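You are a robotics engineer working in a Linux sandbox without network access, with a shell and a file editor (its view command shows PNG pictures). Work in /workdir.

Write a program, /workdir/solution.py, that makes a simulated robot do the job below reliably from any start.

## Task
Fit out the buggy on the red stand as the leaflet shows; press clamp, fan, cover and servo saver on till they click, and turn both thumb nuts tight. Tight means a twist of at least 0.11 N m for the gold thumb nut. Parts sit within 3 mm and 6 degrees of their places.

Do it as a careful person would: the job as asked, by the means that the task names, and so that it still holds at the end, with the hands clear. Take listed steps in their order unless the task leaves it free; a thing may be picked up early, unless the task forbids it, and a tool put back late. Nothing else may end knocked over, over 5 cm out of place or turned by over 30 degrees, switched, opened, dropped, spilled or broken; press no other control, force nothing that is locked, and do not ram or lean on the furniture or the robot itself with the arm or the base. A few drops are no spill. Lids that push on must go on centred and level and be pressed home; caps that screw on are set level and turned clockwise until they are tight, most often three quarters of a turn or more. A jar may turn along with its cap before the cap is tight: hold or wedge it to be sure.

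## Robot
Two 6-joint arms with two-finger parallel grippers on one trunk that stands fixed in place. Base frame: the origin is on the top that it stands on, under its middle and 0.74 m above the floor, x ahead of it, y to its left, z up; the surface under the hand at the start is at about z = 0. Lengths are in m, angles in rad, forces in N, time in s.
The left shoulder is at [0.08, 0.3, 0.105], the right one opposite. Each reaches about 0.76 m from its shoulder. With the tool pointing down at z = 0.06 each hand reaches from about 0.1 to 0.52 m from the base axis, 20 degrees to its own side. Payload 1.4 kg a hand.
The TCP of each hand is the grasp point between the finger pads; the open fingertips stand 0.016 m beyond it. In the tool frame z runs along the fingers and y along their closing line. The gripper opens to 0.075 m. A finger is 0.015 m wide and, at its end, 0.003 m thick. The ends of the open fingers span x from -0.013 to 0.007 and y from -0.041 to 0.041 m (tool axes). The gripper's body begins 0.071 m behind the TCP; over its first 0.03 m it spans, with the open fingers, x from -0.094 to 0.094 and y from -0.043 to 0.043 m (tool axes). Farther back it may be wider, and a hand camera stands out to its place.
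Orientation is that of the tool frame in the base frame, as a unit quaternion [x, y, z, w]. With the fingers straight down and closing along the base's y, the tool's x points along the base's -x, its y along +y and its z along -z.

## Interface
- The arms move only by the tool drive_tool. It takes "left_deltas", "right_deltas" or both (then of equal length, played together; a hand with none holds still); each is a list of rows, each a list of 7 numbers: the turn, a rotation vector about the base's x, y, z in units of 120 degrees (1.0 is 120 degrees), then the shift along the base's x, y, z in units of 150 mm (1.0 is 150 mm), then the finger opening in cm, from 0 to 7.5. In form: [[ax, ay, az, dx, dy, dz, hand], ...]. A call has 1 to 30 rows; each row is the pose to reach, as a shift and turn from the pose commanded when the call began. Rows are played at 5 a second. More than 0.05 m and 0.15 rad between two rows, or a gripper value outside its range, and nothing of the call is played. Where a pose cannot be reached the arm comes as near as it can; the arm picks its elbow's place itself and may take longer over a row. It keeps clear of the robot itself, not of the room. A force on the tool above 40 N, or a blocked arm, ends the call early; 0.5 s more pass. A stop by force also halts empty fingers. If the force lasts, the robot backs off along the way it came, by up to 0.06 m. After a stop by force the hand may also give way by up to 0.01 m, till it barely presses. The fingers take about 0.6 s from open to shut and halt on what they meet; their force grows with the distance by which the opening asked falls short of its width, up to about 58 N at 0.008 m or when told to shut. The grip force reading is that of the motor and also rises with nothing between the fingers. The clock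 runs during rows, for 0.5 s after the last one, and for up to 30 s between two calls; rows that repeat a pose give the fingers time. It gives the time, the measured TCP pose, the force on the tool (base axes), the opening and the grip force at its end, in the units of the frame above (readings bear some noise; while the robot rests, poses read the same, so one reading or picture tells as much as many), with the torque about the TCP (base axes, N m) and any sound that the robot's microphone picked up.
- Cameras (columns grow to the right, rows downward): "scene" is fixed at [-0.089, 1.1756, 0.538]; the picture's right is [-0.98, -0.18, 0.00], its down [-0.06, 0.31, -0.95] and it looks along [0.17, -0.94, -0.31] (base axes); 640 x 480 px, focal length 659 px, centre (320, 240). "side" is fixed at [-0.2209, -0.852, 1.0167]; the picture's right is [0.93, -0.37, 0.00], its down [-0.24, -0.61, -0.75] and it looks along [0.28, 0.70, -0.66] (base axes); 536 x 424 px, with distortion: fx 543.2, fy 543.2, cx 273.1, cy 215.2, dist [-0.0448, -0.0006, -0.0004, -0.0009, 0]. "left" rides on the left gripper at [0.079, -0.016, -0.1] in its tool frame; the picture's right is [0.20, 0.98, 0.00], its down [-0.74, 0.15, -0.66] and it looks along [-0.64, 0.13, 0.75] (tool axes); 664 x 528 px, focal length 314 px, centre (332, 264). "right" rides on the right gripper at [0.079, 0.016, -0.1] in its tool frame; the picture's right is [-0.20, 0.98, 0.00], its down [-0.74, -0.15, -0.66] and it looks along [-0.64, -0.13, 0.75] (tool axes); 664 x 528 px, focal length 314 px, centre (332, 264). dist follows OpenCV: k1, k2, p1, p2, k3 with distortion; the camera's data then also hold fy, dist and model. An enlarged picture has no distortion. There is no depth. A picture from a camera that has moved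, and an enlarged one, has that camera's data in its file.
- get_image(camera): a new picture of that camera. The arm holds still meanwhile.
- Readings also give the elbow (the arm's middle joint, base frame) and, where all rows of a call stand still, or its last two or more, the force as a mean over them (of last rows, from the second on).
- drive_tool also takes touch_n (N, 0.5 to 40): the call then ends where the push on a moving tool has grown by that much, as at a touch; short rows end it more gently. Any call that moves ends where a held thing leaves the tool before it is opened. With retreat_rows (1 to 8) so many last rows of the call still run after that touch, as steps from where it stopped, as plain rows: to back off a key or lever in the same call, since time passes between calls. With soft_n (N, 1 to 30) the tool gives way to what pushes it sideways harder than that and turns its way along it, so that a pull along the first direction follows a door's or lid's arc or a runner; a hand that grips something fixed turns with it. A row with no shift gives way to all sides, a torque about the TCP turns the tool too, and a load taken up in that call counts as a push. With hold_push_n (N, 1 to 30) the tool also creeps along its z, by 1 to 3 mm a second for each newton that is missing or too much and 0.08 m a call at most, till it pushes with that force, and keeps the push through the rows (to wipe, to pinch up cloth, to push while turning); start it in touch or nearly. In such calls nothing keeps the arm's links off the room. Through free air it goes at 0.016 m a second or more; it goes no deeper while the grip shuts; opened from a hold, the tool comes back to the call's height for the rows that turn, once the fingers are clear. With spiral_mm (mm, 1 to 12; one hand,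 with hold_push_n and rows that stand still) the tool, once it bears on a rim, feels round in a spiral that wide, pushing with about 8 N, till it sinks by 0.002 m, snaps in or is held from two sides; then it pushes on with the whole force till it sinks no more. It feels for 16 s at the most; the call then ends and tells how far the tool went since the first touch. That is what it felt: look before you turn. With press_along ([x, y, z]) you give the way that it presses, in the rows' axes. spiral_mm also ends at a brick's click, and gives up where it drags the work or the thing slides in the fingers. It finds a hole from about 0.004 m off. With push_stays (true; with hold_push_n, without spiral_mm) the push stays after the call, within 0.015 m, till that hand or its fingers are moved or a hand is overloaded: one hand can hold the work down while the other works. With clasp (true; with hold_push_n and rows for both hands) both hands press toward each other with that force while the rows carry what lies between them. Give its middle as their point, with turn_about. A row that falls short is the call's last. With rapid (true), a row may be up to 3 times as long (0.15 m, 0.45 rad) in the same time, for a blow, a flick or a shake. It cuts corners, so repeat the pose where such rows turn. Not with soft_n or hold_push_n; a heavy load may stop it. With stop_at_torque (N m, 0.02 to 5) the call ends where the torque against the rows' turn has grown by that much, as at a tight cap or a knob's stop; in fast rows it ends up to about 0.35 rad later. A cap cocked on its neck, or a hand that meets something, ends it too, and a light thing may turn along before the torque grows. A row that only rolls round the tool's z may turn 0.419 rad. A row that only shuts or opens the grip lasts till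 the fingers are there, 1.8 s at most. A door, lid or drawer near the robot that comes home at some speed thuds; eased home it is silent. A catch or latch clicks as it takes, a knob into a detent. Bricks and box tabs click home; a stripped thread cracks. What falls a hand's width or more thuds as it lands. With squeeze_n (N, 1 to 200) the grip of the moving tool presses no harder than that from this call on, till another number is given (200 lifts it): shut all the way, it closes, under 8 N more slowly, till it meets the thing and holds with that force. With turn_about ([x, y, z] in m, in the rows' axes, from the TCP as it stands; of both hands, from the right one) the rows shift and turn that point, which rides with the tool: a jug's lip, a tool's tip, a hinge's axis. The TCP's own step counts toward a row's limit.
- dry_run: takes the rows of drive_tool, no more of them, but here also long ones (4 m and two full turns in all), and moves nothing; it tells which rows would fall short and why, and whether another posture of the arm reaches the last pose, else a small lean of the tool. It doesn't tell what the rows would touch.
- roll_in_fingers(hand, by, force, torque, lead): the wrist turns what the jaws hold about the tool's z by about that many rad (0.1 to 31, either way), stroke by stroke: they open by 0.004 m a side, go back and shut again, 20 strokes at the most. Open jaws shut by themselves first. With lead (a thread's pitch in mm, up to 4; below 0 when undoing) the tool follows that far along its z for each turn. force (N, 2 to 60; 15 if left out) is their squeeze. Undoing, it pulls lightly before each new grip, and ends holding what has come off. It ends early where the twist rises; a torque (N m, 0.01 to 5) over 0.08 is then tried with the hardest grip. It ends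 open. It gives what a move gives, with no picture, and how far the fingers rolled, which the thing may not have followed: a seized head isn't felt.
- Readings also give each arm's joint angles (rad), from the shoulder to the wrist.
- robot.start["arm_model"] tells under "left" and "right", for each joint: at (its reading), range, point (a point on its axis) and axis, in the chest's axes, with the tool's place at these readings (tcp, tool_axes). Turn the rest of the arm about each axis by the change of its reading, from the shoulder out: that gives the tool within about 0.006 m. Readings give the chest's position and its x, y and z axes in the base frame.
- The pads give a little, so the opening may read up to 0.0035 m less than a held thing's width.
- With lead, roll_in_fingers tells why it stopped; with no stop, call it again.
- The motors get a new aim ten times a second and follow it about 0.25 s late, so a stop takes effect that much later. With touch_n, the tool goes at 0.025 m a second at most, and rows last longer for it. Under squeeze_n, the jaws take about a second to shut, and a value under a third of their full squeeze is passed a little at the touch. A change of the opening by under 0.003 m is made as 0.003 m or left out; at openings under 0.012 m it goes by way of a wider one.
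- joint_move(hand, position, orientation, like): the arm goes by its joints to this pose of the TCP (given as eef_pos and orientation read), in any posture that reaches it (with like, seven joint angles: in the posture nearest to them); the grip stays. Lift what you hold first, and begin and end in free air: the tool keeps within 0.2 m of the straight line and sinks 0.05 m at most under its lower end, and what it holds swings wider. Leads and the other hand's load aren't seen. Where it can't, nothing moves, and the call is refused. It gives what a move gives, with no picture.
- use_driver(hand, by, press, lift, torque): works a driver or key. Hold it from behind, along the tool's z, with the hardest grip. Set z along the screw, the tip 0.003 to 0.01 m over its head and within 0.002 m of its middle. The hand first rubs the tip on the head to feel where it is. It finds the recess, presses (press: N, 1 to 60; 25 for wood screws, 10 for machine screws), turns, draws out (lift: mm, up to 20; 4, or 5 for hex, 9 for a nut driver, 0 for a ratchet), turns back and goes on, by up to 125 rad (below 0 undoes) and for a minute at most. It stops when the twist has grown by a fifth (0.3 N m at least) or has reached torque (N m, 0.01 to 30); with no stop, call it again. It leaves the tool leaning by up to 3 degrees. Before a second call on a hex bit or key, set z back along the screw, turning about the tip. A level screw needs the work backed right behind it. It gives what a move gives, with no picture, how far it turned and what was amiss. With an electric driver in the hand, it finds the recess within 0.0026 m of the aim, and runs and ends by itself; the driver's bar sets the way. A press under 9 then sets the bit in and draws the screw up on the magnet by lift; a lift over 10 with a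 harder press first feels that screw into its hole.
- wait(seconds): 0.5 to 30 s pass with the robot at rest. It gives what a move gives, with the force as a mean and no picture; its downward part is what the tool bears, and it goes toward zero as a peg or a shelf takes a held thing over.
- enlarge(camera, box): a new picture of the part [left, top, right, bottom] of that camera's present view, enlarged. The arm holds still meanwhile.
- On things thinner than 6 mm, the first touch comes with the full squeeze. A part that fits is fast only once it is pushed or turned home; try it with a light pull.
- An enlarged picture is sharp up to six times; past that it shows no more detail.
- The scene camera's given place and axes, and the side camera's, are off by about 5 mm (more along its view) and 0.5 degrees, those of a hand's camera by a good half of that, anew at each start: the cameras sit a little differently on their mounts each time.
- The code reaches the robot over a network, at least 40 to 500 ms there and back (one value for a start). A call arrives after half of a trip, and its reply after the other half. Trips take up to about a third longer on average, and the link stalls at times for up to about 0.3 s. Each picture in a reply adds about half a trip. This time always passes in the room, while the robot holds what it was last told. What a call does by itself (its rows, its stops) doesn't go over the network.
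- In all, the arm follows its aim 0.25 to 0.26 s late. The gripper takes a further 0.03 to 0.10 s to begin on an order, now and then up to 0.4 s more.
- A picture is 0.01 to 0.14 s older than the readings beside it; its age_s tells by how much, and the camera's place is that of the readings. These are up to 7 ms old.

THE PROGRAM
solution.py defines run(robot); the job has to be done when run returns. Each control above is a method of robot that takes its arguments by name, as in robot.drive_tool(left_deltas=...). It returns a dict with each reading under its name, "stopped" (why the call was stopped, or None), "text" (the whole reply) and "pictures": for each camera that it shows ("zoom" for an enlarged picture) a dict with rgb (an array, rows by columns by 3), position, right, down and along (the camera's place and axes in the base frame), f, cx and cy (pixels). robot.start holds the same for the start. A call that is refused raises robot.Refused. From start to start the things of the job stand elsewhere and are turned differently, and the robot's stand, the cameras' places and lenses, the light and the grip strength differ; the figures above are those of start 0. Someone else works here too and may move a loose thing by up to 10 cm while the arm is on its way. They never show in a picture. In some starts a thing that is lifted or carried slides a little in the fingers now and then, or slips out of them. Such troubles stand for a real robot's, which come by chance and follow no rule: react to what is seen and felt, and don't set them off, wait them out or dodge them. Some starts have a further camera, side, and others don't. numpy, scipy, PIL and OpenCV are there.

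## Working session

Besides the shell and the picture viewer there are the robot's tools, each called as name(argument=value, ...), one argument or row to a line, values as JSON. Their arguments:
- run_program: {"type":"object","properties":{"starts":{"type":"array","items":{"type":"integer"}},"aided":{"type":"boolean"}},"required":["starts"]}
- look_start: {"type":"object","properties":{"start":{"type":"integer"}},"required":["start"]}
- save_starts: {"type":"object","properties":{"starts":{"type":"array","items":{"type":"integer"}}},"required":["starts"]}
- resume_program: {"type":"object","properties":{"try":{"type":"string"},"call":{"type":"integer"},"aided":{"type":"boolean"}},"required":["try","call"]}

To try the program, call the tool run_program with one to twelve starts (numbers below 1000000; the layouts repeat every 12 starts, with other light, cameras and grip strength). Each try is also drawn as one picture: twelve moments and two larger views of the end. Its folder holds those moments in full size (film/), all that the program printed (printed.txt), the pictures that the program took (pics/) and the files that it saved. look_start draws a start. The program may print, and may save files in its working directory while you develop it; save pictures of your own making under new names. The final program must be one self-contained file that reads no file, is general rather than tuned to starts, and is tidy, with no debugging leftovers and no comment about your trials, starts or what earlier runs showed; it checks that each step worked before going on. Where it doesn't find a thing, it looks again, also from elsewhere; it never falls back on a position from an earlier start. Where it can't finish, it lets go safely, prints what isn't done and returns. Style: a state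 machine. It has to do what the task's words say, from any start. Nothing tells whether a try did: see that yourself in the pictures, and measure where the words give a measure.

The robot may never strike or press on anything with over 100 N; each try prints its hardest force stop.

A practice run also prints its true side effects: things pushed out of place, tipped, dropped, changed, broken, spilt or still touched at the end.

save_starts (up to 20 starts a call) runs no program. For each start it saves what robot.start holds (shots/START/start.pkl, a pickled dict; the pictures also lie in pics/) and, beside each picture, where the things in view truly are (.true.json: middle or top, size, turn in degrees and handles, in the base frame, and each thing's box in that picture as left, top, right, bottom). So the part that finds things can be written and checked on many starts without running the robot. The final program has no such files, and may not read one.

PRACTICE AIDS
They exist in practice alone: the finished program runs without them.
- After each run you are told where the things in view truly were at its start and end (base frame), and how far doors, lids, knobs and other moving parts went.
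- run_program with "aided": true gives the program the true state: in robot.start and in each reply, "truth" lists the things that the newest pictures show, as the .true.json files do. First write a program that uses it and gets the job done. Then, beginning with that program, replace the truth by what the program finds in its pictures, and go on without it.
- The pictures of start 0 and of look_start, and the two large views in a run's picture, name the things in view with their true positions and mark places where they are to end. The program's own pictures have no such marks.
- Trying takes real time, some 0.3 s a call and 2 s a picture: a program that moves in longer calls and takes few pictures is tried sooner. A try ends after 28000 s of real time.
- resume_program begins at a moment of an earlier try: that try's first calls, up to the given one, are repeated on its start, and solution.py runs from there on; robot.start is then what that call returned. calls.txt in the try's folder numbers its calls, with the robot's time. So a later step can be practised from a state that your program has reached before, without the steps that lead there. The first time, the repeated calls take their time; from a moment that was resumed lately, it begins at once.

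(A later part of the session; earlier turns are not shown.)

```bash
cd /workdir; cat src/s6_arm.py src/s8_sighting.py
```

```text
from s5_planning import *  # DEV

# ----------------------------------------------------------------------------------------------------------------------
# An arm: its true kinematics, learnt from pictures of the buggy, its motion and its camera
# ----------------------------------------------------------------------------------------------------------------------
OPEN = 0.075
LINK_WEIGHTS = ((1, 12.2, (0, 0, 0.132)), (2, 8.3, (-0.054, 0, 0.122)), (3, 4.5, (0, 0, 0.055)), (4, 3.4, (0, 0, 0)),
                (5, 5.4, (0.005, 0, 0.07)))
JOINT_LAG = np.array([0.004, 0.014, 0.007, 0.007, 0.010, 0.005])
JOINT_STIFFNESS = np.array([80, 80, 80, 10, 10, 10])
JOINT_LEVERS = np.array([0.35, 0.35, 0.3, 0.25, 0.18, 0.06])
JOINT_PLAY = np.array([0.002, 0.002, 0.002, 0.003, 0.003, 0.004])
ERROR_SPREAD = np.r_[0.025, 0.025, 0.01, 0.006, 0.008, 0.02,        # the arm's foot: shift and turn
                     0.001, 0.012, 0.012, 0.06, 0.06, 0.06,         # the joints' zeros
                     0.001, 0.002, 0.003, 0.008, 0.008, 0.005,      # the joints' give, rad per N m
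                     0.0015, 0.0015, 0.0015, 0.005, 0.005, 0.001]   # the hand on the wrist: shift and turn


class Trouble(Exception):
    """A step did not go as it should."""


class Stopped(Trouble):
    """The robot has ended a move early."""


class Link:
    """The connection to the robot, with its latest readings."""

    def __init__(self, robot):
        self.robot, self.state, self.clicks = robot, robot.start, 0

    def call(self, name, **arguments):
        try:
            reply = getattr(self.robot, name)(**arguments)
        except self.robot.Refused as refusal:
            raise Trouble(f'{name} was refused: {refusal}') from None
        self.clicks += any(sound in str(reply.get('heard')) for sound in ('click', 'snap'))
        if 'left_eef_pos' in reply:
            self.state = reply
        return reply


def camera_of(picture):
    return pose(squared_up(np.array([picture[k] for k in ('right', 'down', 'along')]).T), picture['position'])


def gravity_torques(frames):
    moment, weight, torques = 0, 0, []
    for k, mass, centre in reversed(LINK_WEIGHTS):
        moment, weight = moment + mass * apply(frames[k], centre), weight + mass
        lever, axis = moment - weight * frames[k][..., :3, 3], frames[k][..., :3, JOINT_AXES[k]]
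        torques.append(lever[..., 0] * axis[..., 1] - lever[..., 1] * axis[..., 0])
    return np.stack([0 * torques[0]] + torques[::-1], -1)


class Sight:
    """Pictures taken from one posture, and where the camera then stood."""

    def __init__(self, arm, views, q):
        self.arm, self.views, self.q, self.gap = arm, views, q, arm.gap
        self.camera = arm.tool(q) @ arm.mount
        self.located = False

    @property
    def tool(self):
        return self.camera @ inv(self.arm.mount)

    @property
    def hand(self):
        return hand_shape(round(self.gap / MM)), inv(self.arm.mount)

    def seen(self, things):
        """(shape, pose) pairs as the camera has them, and the hand."""
        return [(shape, inv(self.camera) @ where) for shape, where in things] + [self.hand]


class Arm:
    def __init__(self, link, hand):
        self.link, self.hand = link, hand
        self.origin, self.errors = np.eye(4), np.zeros(len(ERROR_SPREAD))
        self.covariance, self.fixes = np.diag(ERROR_SPREAD ** 2), []
        self.mount = camera_mount(hand)
        self.stated_mount = inv(forward(hand, self.q)) @ camera_of(link.state['pictures'][hand])
        self.commanded, self.grip, self.load, self.held = self.q, OPEN, None, None
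        self.sag, self.push = np.zeros(6), np.zeros(6)

    def reading(self, name):
        return np.array(self.link.state[f'{self.hand}_{name}'], float)

    @property
    def q(self):
        """The joint readings, refined by the finer reading of the tool's place."""
        a, s = self.reading('joint angles'), -SIDE[self.hand]
        q = np.array([s * a[0], a[1], a[3], a[4], s * (a[5] - np.pi / 2), s * a[6]])
        slopes = jacobian(self.hand, q)[:3]
        miss = self.reading('eef_pos') - forward(self.hand, q)[:3, 3]
        return q + slopes.T @ np.linalg.solve(slopes @ slopes.T + 0.02 * np.eye(3), miss)

    @property
    def gap(self):
        return float(self.reading('opening'))

    @property
    def base(self):
        return self.origin @ nudge(self.errors[:6])

    # Kinematics

    def bend(self, q, errors):
        """How far the true joint angles lie from their readings."""
        return errors[6:12] + errors[12:18] * gravity_torques(link_frames(self.hand, q + errors[6:12]))

    def frames(self, q, errors=None):
        errors = self.errors if errors is None else errors
        base = self.origin @ nudge(errors[:6])
        frames = [base @ frame for frame in link_frames(self.hand, q + self.bend(q, errors))]
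        return frames[:-1] + [frames[-1] @ nudge(errors[18:])]

    def tool(self, q=None):
        return self.frames(self.q if q is None else q)[-1]

    def solve(self, tools):
        """The joint readings at which the tool truly has these poses, and their distance from the limits."""
        true, margin = inverse(self.hand, inv(self.base) @ tools @ inv(nudge(self.errors[18:])))
        q = true - self.errors[6:12]
        for _ in range(2):
            q = true - self.bend(q, self.errors)
        return q, np.minimum(margin, np.minimum(q - LOWER, UPPER - q).min(-1))

    def misses(self, q, buggy, errors):
        """By what step the buggy, seen at these poses in the camera, lies off the world's origin."""
        return step_of(self.frames(q, errors)[-1] @ self.mount @ buggy)

    def slopes(self, q, buggy):
        here = self.misses(q, buggy, self.errors)
        steps = np.eye(len(self.errors)) * 1e-5
        return here, np.stack([(self.misses(q, buggy, self.errors + step) - here) / 1e-5 for step in steps], -1)

    @staticmethod
    def scatter(slopes):
        """The covariance that the play in the joints leaves."""
        play = slopes[..., 6:12] * JOINT_PLAY
        return play @ np.swapaxes(play, -1, -2) + np.diag(np.square([0.0003] * 3 + [0.001] * 3))

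    def doubt(self, sight):
        """The covariance of the world's pose in a sight."""
        slopes = self.slopes(sight.q, inv(sight.camera))[1]
        return slopes @ self.covariance @ slopes.T + self.scatter(slopes)

    def learn(self, q, fit):
        """Adds one sighting of the buggy and fits the arm's errors to all of them."""
        self.fixes.append((q, fit.where, fit.information))
        postures, seen, information = map(np.array, zip(*self.fixes))
        for _ in range(3):
            miss, slopes = self.slopes(postures, seen)
            weight = np.linalg.solve(np.eye(6) + information @ self.scatter(slopes), information)
            if len(self.fixes) > 4:
                weight /= 1 + np.einsum('ni,nij,nj->n', miss, weight, miss)[:, None, None] / 40
            weighted = np.swapaxes(slopes, 1, 2) @ weight
            self.covariance = np.linalg.inv((weighted @ slopes).sum(0) + np.diag(ERROR_SPREAD ** -2.0))
            self.errors -= self.covariance @ (np.einsum('nij,nj->i', weighted, miss) + self.errors / ERROR_SPREAD ** 2)

    # Motion

    def rows(self, commands, grip=None, **options):
        """Plays joint commands, one to a row."""
        self.grip = self.grip if grip is None else grip
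        commands = np.clip(commands, LOWER, UPPER)
        for first in range(0, len(commands), 30):
            start, tools = forward(self.hand, self.commanded), forward(self.hand, commands[first:first + 30])
            turns = turn_of(tools[:, :3, :3] @ start[:3, :3].T) / (120 * DEG)
            shifts = (tools[:, :3, 3] - start[:3, 3]) / 0.15
            rows = np.c_[turns, shifts, np.full(len(tools), np.clip(self.grip, 0, OPEN) * 100)]
            reply = self.link.call('drive_tool', **{f'{self.hand}_deltas': rows.tolist()}, **options)
            self.commanded = commands[first + len(tools) - 1]
            if reply['stopped']:
                self.relax()
                raise Stopped(f'the {self.hand} arm stopped: {reply["stopped"]}')

    def relax(self):
        """Commands the posture that the arm is in, which takes all force off it."""
        self.commanded, self.push = self.q, np.zeros(6)
        tool = forward(self.hand, self.commanded)
        self.link.call('joint_move', hand=self.hand, position=tool[:3, 3].tolist(),
                       orientation=Rotation.from_matrix(tool[:3, :3]).as_quat().tolist(),
                       like=self.reading('joint angles').tolist())

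    def play(self, commands, grip=None, **options):
        """Plays commands with as many rows between them as a row's limits ask for."""
        rows = [self.commanded]
        for q in np.clip(commands, LOWER, UPPER):
            for count in itertools.count(1):
                way = np.linspace(rows[-1], q, count + 1)
                tools = forward(self.hand, way)
                distance, angle = apart(tools[:-1], tools[1:])
                if distance.max() < 0.045 and angle.max() < 0.14:
                    break
            rows += list(way[1:])
        self.rows(rows[1:], grip, **options)

    def follow(self, way, grip=None, push=0, **options):
        """Moves through postures, leading each joint by as much as its friction makes it trail."""
        lead, commands = np.clip(self.commanded - self.q - self.offset(self.q) - self.push, -JOINT_LAG, JOINT_LAG), []
        for a, b in zip([self.q, *way], way):
            lead = np.clip(lead + 4 * (b - a), -JOINT_LAG, JOINT_LAG)
            commands.append(b + 0.9 * lead + self.offset(b))
        pushes, self.push = np.linspace(self.push, push + np.zeros(6), len(way) + 1)[1:], push + np.zeros(6)
        self.play(commands + pushes, grip, **options)

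    def glide(self, tools, step=0.012, grip=None, force=None, point=None):
        """Moves the tool on straight lines through some poses, by `step` a row, and builds up a force at a point."""
        way = []
        for a, b in zip([self.tool(), *tools], tools):
            distance, angle = apart(a, b)
            way += list(between(a, b, np.linspace(0, 1, int(max(distance, 0.15 * angle) / step) + 2)[1:]))
        way = self.solve(np.array(way))[0]
        self.follow(way, grip, 0 if force is None else self.bearing(way[-1], force, point))

    def settle(self, tool, tolerance, tries=3):
        """Works the joints through their friction till the tool has a pose; its height may be twice as far off."""
        goal = self.solve(tool)[0]
        for _ in range(tries):
            q, here = self.q, self.tool()
            if norm((here - tool)[:3, 3] * (1, 1, 0.5)) < tolerance and apart(here, tool)[1] < 15 * tolerance:
                return
            sign, off = np.sign(goal - q), np.abs(goal - q) * JOINT_LEVERS > 0.0003
            first = np.where(off, q + self.offset(q) + 0.6 * sign * JOINT_LAG, self.commanded)
            last = np.where(off, goal + self.offset(q) + 0.85 * sign * JOINT_LAG, self.commanded)
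            self.play(np.linspace(first, last, 3))
            moved = (self.q - q) * sign > 0.001
            self.sag = self.sag + off * np.where(moved, 0.4 * (goal - self.q), 0.0015 * sign)

    def bearing(self, q, force, point=None):
        """How far the joints' commands have to lie beyond a posture for the tool to bear on a point with a force."""
        lever = np.zeros(3) if point is None else point - self.tool(q)[:3, 3]
        return np.r_[force, np.cross(lever, force)] @ jacobian(self.hand, q + self.errors[6:12]) / JOINT_STIFFNESS

    def offset(self, q):
        """What is added to a command to bear the load, and for the sag that has been found in this posture."""
        return self.sag + (self.bearing(q, Z * self.load.kind.weight) if self.load else 0)

    def set_grip(self, gap, squeeze=200):
        self.rows([self.commanded] * 2, gap, squeeze_n=squeeze)

    # Pictures

    def picture(self, box=None):
        if box is None:
            return self.link.call('get_image', camera=self.hand)['pictures'][self.hand]
        return self.link.call('enlarge', camera=self.hand, box=[float(v) for v in box])['pictures']['zoom']

    def look(self, boxes=(None,)):
        pictures = [self.picture(box) for box in boxes]
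        q = inverse(self.hand, camera_of(pictures[0]) @ inv(self.stated_mount))[0]
        return Sight(self, [View(picture) for picture in pictures], q)


LENS = np.array([332, 264, 313.8])


def box_round(points, least=2.0, most=5.0):
    """The box of a hand camera's picture that shows points given in the camera's frame, enlarged within bounds."""
    pixels = points[:, :2] / np.maximum(points[:, 2:], 0.02) * LENS[2] + LENS[:2]
    low, high = pixels.min(0), pixels.max(0)
    half = LENS[:2] / np.clip((2 * LENS[:2] / (high - low + 1)).min(), least, most)
    middle = np.clip((low + high) / 2, half, 2 * LENS[:2] - half)
    return [*(middle - half), *(middle + half)]


def cameras_facing(target, distances, elevations, azimuths, pixel=(332, 115)):
    """Camera poses, in every spin, that show the target at a given pixel."""
    distance, elevation, azimuth, spin = [
        a.ravel() for a in np.meshgrid(distances, elevations, azimuths, np.arange(24) * 15 * DEG)]
    ray = unit(np.r_[pixel - LENS[:2], LENS[2]])
    to_axis = turn(unit(np.cross(ray, Z)) * np.arccos(ray[2]))
    aim = rot(2, azimuth) @ rot(1, -np.pi / 2 - elevation)
    return pose(aim @ rot(2, spin) @ to_axis, target - distance[:, None] * aim[:, :, 2])
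from s7_grasps import *  # DEV

# ----------------------------------------------------------------------------------------------------------------------
# Sightings: of the fingers, of the buggy, and of parts whose place is roughly known
# ----------------------------------------------------------------------------------------------------------------------
FAR_HALF = [166, 0, 498, 264]


def corners_round(kind, where, pad=0.012):
    return apply(where, np.array(list(itertools.product(*zip(kind.shape.low - pad, kind.shape.high + pad)))))


def zoom_on(arm, points, most=4.0):
    return box_round(apply(inv(arm.tool() @ arm.mount), points), 1.3, most)


def fit_mount(sight):
    """Finds how the camera sits on the hand from where the fingers show."""
    arm, shape, guess = sight.arm, sight.hand[0], inv(camera_mount(sight.arm.hand))
    starts = [best_shift(sight.views[0], shape, shifted(guess, Z * depth * MM), reach=20) for depth in range(-9, 10, 3)]
    fits = [Fit(sight.views, shape, guess, [0.004] * 3 + [0.006] * 3, (), (12, 6, 3, 3), start=where)
            for where, _ in sorted(starts, key=lambda start: -start[1])[:3]]
    fit = max(fits, key=lambda fit: fit.score)
    note('mount', arm.hand, fit.score, step_of(inv(guess) @ fit.where) * 1000)  # DEV
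    arm.mount = inv(fit.where)
    sight.camera = arm.tool(sight.q) @ arm.mount
    return fit.score


def fit_buggy(bench, sight):
    """Fits the buggy in a sight and lets the arm learn from it; gives the buggy's pose as the arm believed it, or None."""
    arm, view, guess = sight.arm, sight.views[0], inv(sight.camera)
    others = sight.seen([part.thing for part in bench.parts if part is not arm.load])
    others += [(arm.load.kind.shape, inv(arm.mount) @ arm.held)] if arm.load else []
    starts = [guess]
    if len(arm.fixes) < 3:
        axis = unit(apply(guess, BUGGY.middle))
        shifts = [best_shift(view, BUGGY, pose(turn(axis * k * 2.5 * DEG)) @ guess, others, 60) for k in range(-4, 5)]
        starts = [where for where, _ in sorted(shifts, key=lambda shift: -shift[1])[:3]]
    elif len(arm.fixes) < 8:
        starts = [best_shift(view, BUGGY, guess, others, 24)[0], guess]
    finest = max(view.f for view in sight.views)
    for start in starts:
        fit = Fit(sight.views, BUGGY, guess, arm.doubt(sight) * 9, others, (0.025 * finest, 0.014 * finest, 6, 3.5), start)
        note('buggy', arm.hand, fit.score, fit.points, step_of(sight.camera @ fit.where) * 1000); show(fit, 'b')  # DEV
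        if fit.score > 0.6 and fit.points > 80:
            arm.learn(sight.q, fit)
            sight.camera, sight.located = inv(fit.where), True
            return arm.tool(sight.q) @ arm.mount @ fit.where
    return None


def free_views(bench, arm, targets, distances, elevations, margin, count):
    """Some postures, drawn by chance, in which the arm's camera faces one of the targets and the arm has room."""
    azimuths = np.arange(12) * 30 * DEG + bench.random.random()
    cameras = cameras_facing(np.zeros(3), distances, np.radians(elevations), azimuths)
    cameras = shifted(bench.random.choice(cameras, 4000), bench.random.choice(targets, 4000))
    q, reach = arm.solve(cameras @ inv(arm.mount))
    q, space, found = q[reach > 0.06], bench.planned_space(arm, None), []
    for first in range(0, len(q), 100):
        if len(found) < count:
            found += list(q[first:first + 100][space.all(q[first:first + 100]) > margin])
    return found[:count]


def calibrate(bench, arm, fixes):
    """Shows the arm the buggy from several sides, till it knows where its hand truly is; yields the sights."""
    for _ in range(3 * fixes):
        if len(arm.fixes) >= fixes:
            return
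        if len(arm.fixes) < 2:
            views = free_views(bench, arm, [Z * 0.05], [0.3, 0.33], [50, 65, 80], 0.05, 30)
        else:
            targets = bench.random.uniform((-0.06, -0.1, 0.05), (0.06, 0.1, 0.05), (30, 3))
            views = free_views(bench, arm, targets, [0.2, 0.24, 0.3], [35, 45, 55, 70, 85], 0.035, 30)
        if views:
            known = np.array([q for q, *_ in arm.fixes] or [arm.q])
            sign = 1 if arm.fixes else -1
            bench.travel(arm, max(views, key=lambda q: sign * norm(known - q).min()), OPEN)
            sight = arm.look([None, FAR_HALF])
            if not arm.fixes:
                fit_mount(sight)
            if fit_buggy(bench, sight) is not None:
                yield sight
    raise Trouble(f'the {arm.hand} camera does not make out the buggy')


def fit_part(bench, sight, part, spread, search=0.0):
    """Fits a part near its believed pose; the spread is in the world's axes, the search an angle in the picture."""
    view, shape, guess = sight.views[-1], part.kind.shape, inv(sight.camera) @ part.where
    others = sight.seen([thing for thing in bench.things(part) if thing[0].exact])
    start = best_shift(view, shape, guess, others, view.f * search)[0] if search else guess
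    prior = covariance_in(pose(part.where[:3, :3].T, shape.middle), spread)
    fit = Fit([view], shape, guess, prior, others, (view.f * 0.015, 8, 5), start)
    note('part', part.kind.name, fit.score, fit.points, (sight.camera @ fit.where - part.where)[:3, 3] * 1000, turn_of((sight.camera @ fit.where @ inv(part.where))[:3, :3]) / DEG); show(fit, 'p')  # DEV
    return fit


def fit_load(bench, sight):
    """Fits the part in the hand. The fingers centre it and square it up along their closing line, but it may have slid."""
    arm, view, shape = sight.arm, sight.views[-1], sight.arm.load.kind.shape
    others = sight.seen([thing for thing in bench.things(arm.load) if thing[0].exact])
    spin, down = 0.1 if arm.load.kind is SAVER else 0.015, unit(-sight.tool[2, :3] * (1, 0, 1))

    def fitted(slide, tilt, looseness):
        held = pose(p=TIP + slide * down) @ pose(rot(1, tilt)) @ pose(p=-TIP) @ arm.held
        spread = [0.002 * looseness, 0.0004, 0.001 * looseness, 0.012, 0.04 * looseness, spin]
        prior = covariance_in(inv(held) @ pose(p=TIP), spread)
        return Fit([view], shape, inv(arm.mount) @ held, prior, others, (view.f * 0.02, 8, 5))

    fit = fitted(0, 0, 1)
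    if fit.score < 0.75:
        tried = [(slide * MM, 0) for slide in (4, 8, 12, 16)] + [(0, tilt * DEG) for tilt in (-25, -12, 12, 25)]
        other = max((fitted(*guess, 2.5) for guess in tried), key=lambda fit: fit.score)
        fit = other if other.score > fit.score + 0.1 else fit
    note('load', arm.load.kind.name, fit.score, fit.points, (arm.mount @ fit.where - arm.held)[:3, 3] * 1000, turn_of((arm.mount @ fit.where @ inv(arm.held))[:3, :3]) / DEG); show(fit, 'l')  # DEV
    return fit
```

```bash
cd /workdir; cat src/s7_grasps.py
```

```text
from s6_arm import *  # DEV

# ----------------------------------------------------------------------------------------------------------------------
# What is known of the bench, and the choice of grasps
# ----------------------------------------------------------------------------------------------------------------------
TIP = np.array([0.0005, 0, FINGERTIP])
PARKED = {hand: np.array([0.9 * SIDE[hand], -0.3, 1.2, 1.3, 0, 0]) for hand in HANDS}


class Part:
    def __init__(self, kind, where):
        self.kind, self.where, self.seat = kind, where, None

    @property
    def thing(self):
        return self.kind.shape, self.where

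    @property
    def middle(self):
        return apply(self.where, self.kind.shape.middle)


class Bench:
    """The arms and all things round them, in the buggy's frame."""

    def __init__(self, arms):
        self.arms, self.parts, self.buggy, self.table = arms, [], [], None
        self.random = np.random.default_rng(0)

    def fixtures(self):
        feet = [(ARM_FOOT, arm.base @ pose(p=arm_base(hand) * (1, 1, 0))) for hand, arm in self.arms.items()]
        return [*self.buggy, (MAST, self.arms['left'].base), *feet]

    def things(self, without=None):
        return self.fixtures() + [self.table.clutter] + [part.thing for part in self.parts if part is not without]

    def screens(self, camera, lens, arm=None, q=None):
        """The pixels of a picture that known things take up. A hand's camera is given with its arm and that arm's posture."""
        things = [(shape, inv(camera) @ where) for shape, where in self.fixtures() + [part.thing for part in self.parts]]
        spheres = [arm_spheres(other.hand, other.frames(other.q), OPEN) for other in self.arms.values() if other is not arm]
        if arm:
            spheres.append(arm_spheres(arm.hand, arm.frames(q), 0)[:2])
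            things.append((hand_shape(round(arm.gap / MM)), inv(arm.mount)))
        return lens.cover(things, placed(inv(camera), np.vstack(sum(spheres, []))))

    def other(self, arm):
        return next(other for other in self.arms.values() if other is not arm)

    def space(self, arm, gap=0.0):
        other = self.other(arm)
        spheres = np.vstack(arm_spheres(other.hand, other.frames(other.q), OPEN))
        load = apply(arm.held, skin(arm.load.kind)) if arm.load else None
        return Space(arm, self.things(arm.load), spheres, max(gap, arm.gap), load)

    def park(self, arm):
        if joint_span(arm.q - PARKED[arm.hand]) > 0.04:
            self.move(arm, PARKED[arm.hand])

    def travel(self, arm, q, gap=None):
        """Moves an arm to a posture, once the other one is out of the way."""
        self.park(self.other(arm))
        self.move(arm, q, gap)

    def move(self, arm, q, gap=None):
        way = self.space(arm, gap or 0.0).route(arm.q, q)
        if way is None:
            raise Trouble(f'the {arm.hand} arm has no free way')
        arm.sag = np.zeros(6)
        arm.follow([posture for corner in way[1:-1] for posture in (corner, corner)] + [q], gap)
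        if joint_span(arm.q - q) > 0.012:
            note('off after travel', (arm.q - q) * 1000)  # DEV
            arm.relax()
            arm.follow([q])

    def planned_space(self, arm, without):
        """The room that an arm will have once the other one is parked."""
        other = self.other(arm)
        spheres = np.vstack(arm_spheres(other.hand, other.frames(PARKED[other.hand]), OPEN))
        return Space(arm, self.things(without), spheres, OPEN)


@functools.cache
def skin(kind):
    """Points all over a part."""
    points = np.vstack([kind.shape.surface(6 * MM)[0], kind.shape.corners])
    return points[np.unique(np.rint(points / (4 * MM)), axis=0, return_index=True)[1]]


@functools.cache
def grasps(kind):
    """All ways to hold a kind of part, its symmetry aside: the tool's poses in its frame, the widths, the costs, and the
    further costs of seating it that way."""
    most = 138 if len(kind.rests) > 1 else 48
    tilts = np.arange(-most, most + 1, 6) * DEG
    found = []
    for number, (heading, width, places) in enumerate(kind.grips + kind.pinches):
        firm = number < len(kind.grips)
        for (rank, place), spin in itertools.product(enumerate(places), (0, np.pi) if kind.turns == 1 else (0,)):
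            r = rot(2, np.pi / 2 - heading + spin) @ DOWN @ rot(1, tilts)
            cost = 0.25 * (rank > 0) + min((norm(place[:2]) / 0.02) ** 2, 1 + norm(place[:2]) / 0.03) + (not firm)
            found += [(tool, width, cost, 0 if firm else np.inf) for tool in pose(r, place - r @ TIP)]
    if kind is MOTOR:
        rolls = [pose(p=0.018 * Z) @ pose(rot(0, angle * DEG)) @ pose(p=-0.018 * Z) for angle in (-32, -16, 16, 32)]
        found += [(roll @ tool, width, cost + 0.5, 0) for roll in rolls for tool, width, cost, _ in found[::2]]
    return tuple(map(np.array, zip(*found)))


def shortage(room, enough):
    """A cost that begins where the room is less than enough and grows as it runs out."""
    return np.where(room > 0, 6 * np.maximum(1 - room / enough, 0) ** 2, np.inf)


def lean_costs(tools):
    lean = np.arccos(np.clip(-tools[..., 2, 2], -1, 1))
    return np.where(lean < 75 * DEG, (lean / 0.5) ** 2, np.inf)


def table_costs(hand, tools):
    """The cost of the hand's lean and of its nearness to the table."""
    palm = palm_spheres(hand)
    heights = [tools[..., 2, :3] @ points.T + tools[..., 2, 3:] for points in (palm[:, :3], finger_cloud(0.03)[::2])]
    return (lean_costs(tools) + shortage((heights[0] - palm[:, 3]).min(-1) - 0.002, 0.012)
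            + shortage(heights[1].min(-1) - 0.0003, 0.002))


def hold_costs(space, tools, widths, seated=False):
    """How hard it is to have the hand in these poses, and by how much each finger can then open."""
    shape = tools.shape[:-2]
    tools, widths = tools.reshape(-1, 4, 4), np.broadcast_to(widths, shape).ravel()
    q, margin = space.arm.solve(tools)
    costs = shortage(margin - 0.02, 0.12) + lean_costs(tools) * (3 if seated else 1)
    plays, enough = np.zeros(len(tools)), 0.002 if seated else 0.005
    for width in np.unique(widths):
        use = np.nonzero(np.isfinite(costs) & (widths == width))[0]
        if len(use):
            space.gap = min(OPEN, width + 0.012)
            costs[use] += shortage(space.body(q[use]) - 0.002, 0.012)
            costs[use] += shortage(apply(tools[use], finger_cloud(width))[..., 2].min(-1) - 0.0003, 0.002)
            use = use[np.isfinite(costs[use])]
        if len(use):
            shut, narrow, wide = [space.fingers(tools[use], width + 2 * play) for play in (0, 0.003, 0.007)]
            options = [shortage(np.minimum(shut, narrow) - 0.0005, enough) + 0.7,
                       shortage(np.min([shut, narrow, wide], 0) - 0.0005, enough)]
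            costs[use] += np.min(options, 0)
            plays[use] = np.where(options[0] < options[1], 0.003, 0.007)
    return costs.reshape(shape), plays.reshape(shape)


def along(offsets, spacing=0.004):
    """Points on the way from the origin through some others."""
    ends = [np.zeros(3), *offsets]
    return np.vstack([np.linspace(a, b, int(norm(b - a) / spacing) + 2)[1:] for a, b in zip(ends, ends[1:])])


def ways_out(tool, loaded):
    """Ways on which the hand may leave a pose, as offsets from it, the plainest first."""
    back = -tool[:3, 2]
    level = unit(np.cross(tool[:3, 1], Z))
    level = level if level @ back >= 0 else -level
    for height in (0.045, 0.03, 0.07):
        yield [Z * height]
        if back[2] < 0.99:
            yield [back * height]
    for length in (0.02, 0.04, 0.06, 0.09, 0.13):
        for angle in (0, 25, -25, 50, -50, 75, -75, 110, -110, 180) if loaded else (0, 180):
            slide = rot(2, angle * DEG) @ level * length + Z * 0.003
            yield [Z * 0.003, slide, slide + Z * 0.035]


def way_out(space, tool, gap, load=None, part=None):
    """The best way between a pose and free air, and its cost. The open fingers have to pass the part."""
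    space.gap, space.load = gap, None if load is None else np.c_[load, np.zeros(len(load))]
    best = np.inf, None
    for rank, offsets in enumerate(ways_out(tool, load is not None)):
        if 0.04 * rank >= best[0]:
            break
        tools = pose(tool[:3, :3], tool[:3, 3] + along(offsets))
        q, margin = space.arm.solve(tools)
        if margin.min() < 0.02:
            continue
        cost = 0.04 * rank + shortage(space.all(q[-1:])[0] - 0.006, 0.012)
        rooms = (lambda: space.fingers(tools[1:]).min(),
                 lambda: space.body(q).min() / 2,
                 lambda: distance_to(space.things, apply(tools[1:], load), 0.02).min() + 0.001 if part is None
                 else space.fingers(tools, things=[part]).min() + 0.003)
        for room in rooms:
            if cost < best[0]:
                cost += shortage(room(), 0.005)
        if cost < best[0]:
            best = cost, offsets
    space.load = None
    return best


class Hold:
    """A grasp of a part at one place, with the opening of the fingers and the ways of the open and the loaded hand."""

    def __init__(self, space, kind, index, where, seated=False):
        self.arm, self.index, self.where = space.arm, index, where
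        self.grasp, self.width, cost, _ = [values[index] for values in grasps(kind)]
        self.tool = shifted(where @ self.grasp, Z * (kind.drop + 0.0015) * seated)
        room_cost, play = hold_costs(space, self.tool, self.width, seated)
        self.gap, self.cost = min(OPEN, self.width + 2 * play), (cost + room_cost) * (1.5 if seated else 1)
        if np.isfinite(self.cost):
            cost, self.open_way = way_out(space, self.tool, self.gap, part=(kind.shape, where))
            self.cost += cost
        if np.isfinite(self.cost):
            lift = Z * (kind.entry + 0.003) * seated
            cost, way = way_out(space, shifted(self.tool, lift), self.width, apply(inv(self.grasp), skin(kind)))
            self.cost, self.loaded_way = self.cost + cost, way and [lift + offset for offset in way]


def rough_costs(space, kind, places, seated=False):
    """The cost of each grasp (columns) at each place (rows), the ways in and out aside."""
    tools, widths, costs, seating_costs = grasps(kind)
    room_costs = hold_costs(space, shifted(places[:, None] @ tools, Z * (kind.drop + 0.0015) * seated), widths, seated)[0]
    return (room_costs + costs + seating_costs) * 1.5 if seated else room_costs + costs


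def cheapest(rough, exact, tries=8):
    """Works out the choices with the least rough costs till none can be better; `exact` gives a cost and a result."""
    best = np.inf, None
    for count, index in enumerate(np.argsort(rough)[:4 * tries]):
        if rough[index] >= best[0] - 0.3 or count >= tries and best[1] is not None:
            break
        best = min(best, exact(index), key=lambda choice: choice[0])
    return best


class Options:
    """An arm's grasps of a part at one place, rated roughly; they are worked out in full on demand."""

    def __init__(self, space, kind, where, seated=False):
        self.space, self.kind, self.seated, self.holds = space, kind, seated, {}
        self.places = where @ kind.alike
        self.table = rough_costs(space, kind, self.places, seated)
        self.costs = self.table.min(0)

    def work_out(self, index, row):
        return Hold(self.space, self.kind, index, self.places[row], self.seated)

    def hold(self, index):
        """The cost of a grasp, and the grasp."""
        def exact(row):
            hold = self.work_out(index, row)
            return hold.cost, hold

        if index not in self.holds:
            self.holds[index] = cheapest(self.table[:, index], exact, 1)
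        return self.holds[index]


NUT_GAP = 0.03


def turning_arc(space, seat):
    """The longest free run of tool poses clockwise round a stud. The hand leans so that the wrist is over the stud."""
    r, space.gap = DOWN @ rot(1, -14 * DEG), NUT_GAP
    tools = seat @ flat(0, 0, 0.0055, -np.arange(96) * 7.5 * DEG) @ pose(r, -r @ TIP)
    q, margin = space.arm.solve(tools)
    free = (margin > 0.05) & (space.body(q) > 0.005) & (space.fingers(tools) > 0.002)
    runs = ndimage.label(free)[0]
    return tools[free & (runs == np.bincount(runs, free).argmax())]


# ----------------------------------------------------------------------------------------------------------------------
# Moves: straight to the goal, or by way of a free place on the table for another grasp or the other arm
# ----------------------------------------------------------------------------------------------------------------------
STAGING_COST, WORST_HOLD = 2.0, 6.0


def openness_costs(bench, points, without):
    """How hard it is to get at things that lie at these points of the table."""
    room = distance_to(bench.things(without), points[:, None] * (1, 1, 0) + Z * [[0.012], [0.045], [0.09]]).min(1)
    room = np.minimum(room, bench.table.openness(points) + 0.02)
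    reach = np.array([norm((points - apply(arm.base, arm_base(hand)))[:, :2]) for hand, arm in bench.arms.items()])
    far = (np.maximum(np.maximum(0.22 - reach, reach - 0.44), 0) / 0.05) ** 2
    return shortage(room - 0.012, 0.06) + far.min(0)


def free_places(bench, part):
    """Poses on the open table in which a part may be put down, and their costs."""
    x, y = np.meshgrid(np.arange(-0.27, 0.22, 0.025), np.arange(-0.33, 0.3, 0.025))
    points = np.c_[x.ravel(), y.ravel(), 0 * x.ravel()]
    costs = openness_costs(bench, points, part) + norm(points - part.middle)
    chosen = []
    for k in np.argsort(costs)[:np.count_nonzero(costs < 3)]:
        if all(norm(points[k] - points[j]) > 0.04 for j in chosen):
            chosen.append(k)
    yaws = np.arange(18) * 20 * DEG
    places = flat(points[chosen, :1], points[chosen, 1:2], 0, yaws)[:, :, None] @ part.kind.rests
    costs = np.broadcast_to(costs[chosen, None, None], places.shape[:3]).ravel()
    places = places.reshape(-1, 4, 4)
    room = distance_to(bench.things(part), apply(places, skin(part.kind)[::9])).min(-1)
    return places, costs + shortage(room - 0.01, 0.02)


def reach_costs(arm, tools):
    """A quick guess at how awkward tool poses are."""
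    local = inv(arm.base) @ tools
    margin = inverse(arm.hand, local)[1]
    near = norm((local[..., :3, 3] - arm_base(arm.hand))[..., :2]) - 0.12
    return shortage(margin - 0.03, 0.15) + shortage(near, 0.1) + table_costs(arm.hand, tools)


def resting(kind, where):
    """The pose on the table that lies nearest to a given one."""
    rest = kind.rests[np.argmax(kind.rests[:, 2, :3] @ where[2, :3])]
    turned = flat(0, 0, 0, yaw_of(where @ inv(rest))) @ rest
    return shifted(turned, (apply(where, kind.shape.middle) - apply(turned, kind.shape.middle)) * (1, 1, 0))


def release_poses(kind, places, grasp):
    """A part that is turned over is let go on an edge, where it rights itself, so that the hand need not lean so far."""
    if len(kind.rests) == 1:
        return places
    tools = places @ grasp
    lean = np.arctan2(-tools[..., 2, 0], -tools[..., 2, 2])
    tipped = tools @ pose(rot(1, np.sign(lean) * np.clip(np.abs(lean) - 25 * DEG, 0, 18 * DEG))) @ inv(grasp)
    return shifted(tipped, -Z * apply(tipped, kind.shape.corners)[..., 2].min(-1, keepdims=True))


def best_holds(options, count=4):
    """Some of the cheapest grasps that also serve on the open table, for each way that the part can lie there."""
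    tools, found = grasps(options.kind)[0], {}
    for rest in options.kind.rests:
        costs = options.costs + table_costs(options.space.arm.hand, release_poses(options.kind, rest, tools) @ tools)
        usable = (index for index in np.argsort(costs)[:4 * count] if np.isfinite(costs[index]) and options.hold(index)[1])
        found.update({index: options.hold(index)[1] for index in itertools.islice(usable, count)})
    return list(found.values())


def turnovers(kind):
    """The slanting grasps with which a part can be turned over, rated with the moves that are then still to come."""
    if len(kind.rests) == 1:
        return []
    return [types.SimpleNamespace(grasp=tool, width=width, cost=10) for tool, width, cost, _ in zip(*grasps(kind))
            if cost < 0.1 and abs(tool[1, 1]) > 0.9 and np.cos(52 * DEG) < -tool[2, 2] < np.cos(38 * DEG)]


def staged_move(bench, part, picks, goals):
    """The best move to a free place, rated with the move that can follow it."""
    kind = part.kind
    firsts = [(pick.space, hold) for pick in picks for hold in best_holds(pick)]
    lasts = [(goal.space, hold) for goal in goals for hold in best_holds(goal) + turnovers(kind)]
    if not firsts or not lasts:
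        return np.inf, None
    places, place_costs = free_places(bench, part)
    releases = [release_poses(kind, places, hold.grasp)[:, None] for _, hold in firsts]
    variants = [places[:, None] @ kind.alike[::max(1, kind.turns // 4)]] * len(lasts)
    visits = list(zip(firsts + lasts, releases + variants))

    def rated(costs, among):
        drops, lifts = costs[:len(firsts)], costs[len(firsts):]
        return drops, place_costs[among] + lifts.min(0) + STAGING_COST

    drops, after = rated(np.array([hold.cost + reach_costs(space.arm, poses @ hold.grasp).min(1)
                                   for (space, hold), poses in visits]), slice(None))
    rough = drops.min(0) + after
    short = np.argsort(rough)[:min(150, np.isfinite(rough).sum())]
    drops, after = rated(np.array([hold.cost + hold_costs(space, poses[short] @ hold.grasp, hold.width)[0].min(1)
                                   for (space, hold), poses in visits]), short)

    def exact(k):
        row = drops[:, k].argmin()
        space, first = firsts[row]
        drop = Hold(space, kind, first.index, releases[row][short[k], 0])
        return first.cost + drop.cost + after[k], (first, drop)

    return cheapest(drops.min(0) + after, exact, 4)


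def direct_move(pick, goal):
    def exact(index):
        (pick_cost, first), (goal_cost, last) = pick.hold(index), goal.hold(index)
        return pick_cost + goal_cost, (first, last)

    return cheapest(pick.costs + goal.costs, exact)


def next_move(bench, part, picks, goals):
    """The holds for taking a part up and for putting it down, and whether that is at a goal; None if there are none."""
    cost, move = min([direct_move(*pair) for pair in zip(picks, goals)], key=lambda choice: choice[0])
    if cost > min(p.costs.min() for p in picks) + min(g.costs.min() for g in goals) + STAGING_COST:
        staged_cost, staged = staged_move(bench, part, picks, goals)
        if staged_cost < cost:
            return *staged, False
    return move and (*move, True)


# ----------------------------------------------------------------------------------------------------------------------
# Raking: a part that the fingers cannot get at is pushed into the open with the edge or the end of the strap
# ----------------------------------------------------------------------------------------------------------------------
RAKE_HEIGHT = 0.003


def strokes(bench, part, strap):
    """Poses of the strap at the start of a push, its shifts, and the costs."""
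    obstacles = [thing for thing in bench.things(part) if thing[0] is not STRAP.shape]
    points, rake = apply(part.where, skin(part.kind)), skin(STRAP)[::3]
    low, middle, found = points[points[:, 2] < points[:, 2].min() + 0.012], part.middle * (1, 1, 0), []
    ways = [(yaw, at, cost) for yaw, side in ((0, 1), (np.pi, -1)) for end in (1,)
            for at, cost in (((0.01 * side, 0.049), 0), ((0.01 * side, 0.064), 0.4), ((0.01 * side, 0.077), 1.5))]
    ways.append((-np.pi / 2, (0, 0.089), 1.0))
    for heading in np.arange(24) * 15 * DEG:
        way = rot(2, heading) @ X
        behind = middle + way * (((low - middle) @ way).min() - 0.006)
        rolls = 4 * (way @ part.where[:3, 1]) ** 2 if part.kind is MOTOR else 0
        for length in (0.035, 0.06, 0.09):
            moved = way * (length - 0.006)
            path = points[::3] + np.linspace(0, 1, 6)[1:, None, None] * moved
            cost = rolls + 1.5 * openness_costs(bench, (middle + moved)[None], part)[0] + 3 * length
            if cost > 12 or distance_to(obstacles, path, 0.02).min() < 0.0005:
                continue
            for yaw, at, way_cost in ways:
                start = flat(*behind[:2], RAKE_HEIGHT, heading + yaw) @ flat(-at[0], -at[1])
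                swept = apply(start, rake) + np.linspace(0, length, 6)[:, None, None] * way
                overlap = 1 if part.kind is NUT else part.kind.shape.radius / 0.025
                found.append((start, way * length,
                              cost + way_cost * overlap + shortage(distance_to(obstacles, swept, 0.02).min() - 0.002, 0.008)))
    return sorted((stroke for stroke in found if np.isfinite(stroke[2])), key=lambda stroke: stroke[2])


class Sweep:
    """A grasp of the strap for one stroke, with the loaded hand's ways to its start and from its end."""

    def __init__(self, space, index, where, shift, cost, pushed):
        self.arm, self.index, self.where, self.shift = space.arm, index, where, shift
        self.grasp, self.width = grasps(STRAP)[0][index], grasps(STRAP)[1][index]
        self.tool, load, things = where @ self.grasp, apply(inv(self.grasp), skin(STRAP)), space.things
        self.back = shift - unit(shift) * 0.01
        space.things = things + [pushed.thing]
        in_cost, self.loaded_way = way_out(space, self.tool, self.width, load)
        space.things = things + [(pushed.kind.shape, shifted(pushed.where, shift - unit(shift) * 0.006))]
        out_cost, self.way_back = way_out(space, shifted(self.tool, self.back), self.width, load)
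        space.things = things
        self.cost = cost + in_cost + out_cost


class Sweeps(Options):
    """An arm's grasps of the strap for pushing a part."""

    def __init__(self, space, pushed, choices):
        space.things = [thing for thing in space.things if thing[1] is not pushed.where]
        self.space, self.kind, self.pushed, self.holds = space, STRAP, pushed, {}
        self.choices = [(start @ variant, shift, cost) for start, shift, cost in choices for variant in STRAP.alike]
        starts, shifts, costs = map(np.array, zip(*self.choices))
        tools, widths, grasp_costs, _ = grasps(STRAP)
        self.table = costs[:, None] + 0.3 * grasp_costs + np.where(np.arange(len(tools)) % 17 % 2, np.inf, 0)
        worst = np.zeros_like(self.table)
        for share in (0, 1, 0.5, 0.25, 0.75):
            row, column = np.nonzero(np.isfinite(self.table + worst))
            if len(row):
                poses = shifted(starts[row], share * shifts[row]) @ tools[column]
                worst[row, column] = np.maximum(worst[row, column], hold_costs(space, poses, widths[column])[0])
        self.table += worst
        self.costs = self.table.min(0)

    def work_out(self, index, row):
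        return Sweep(self.space, index, *self.choices[row][:2], self.table[row, index], self.pushed)
```

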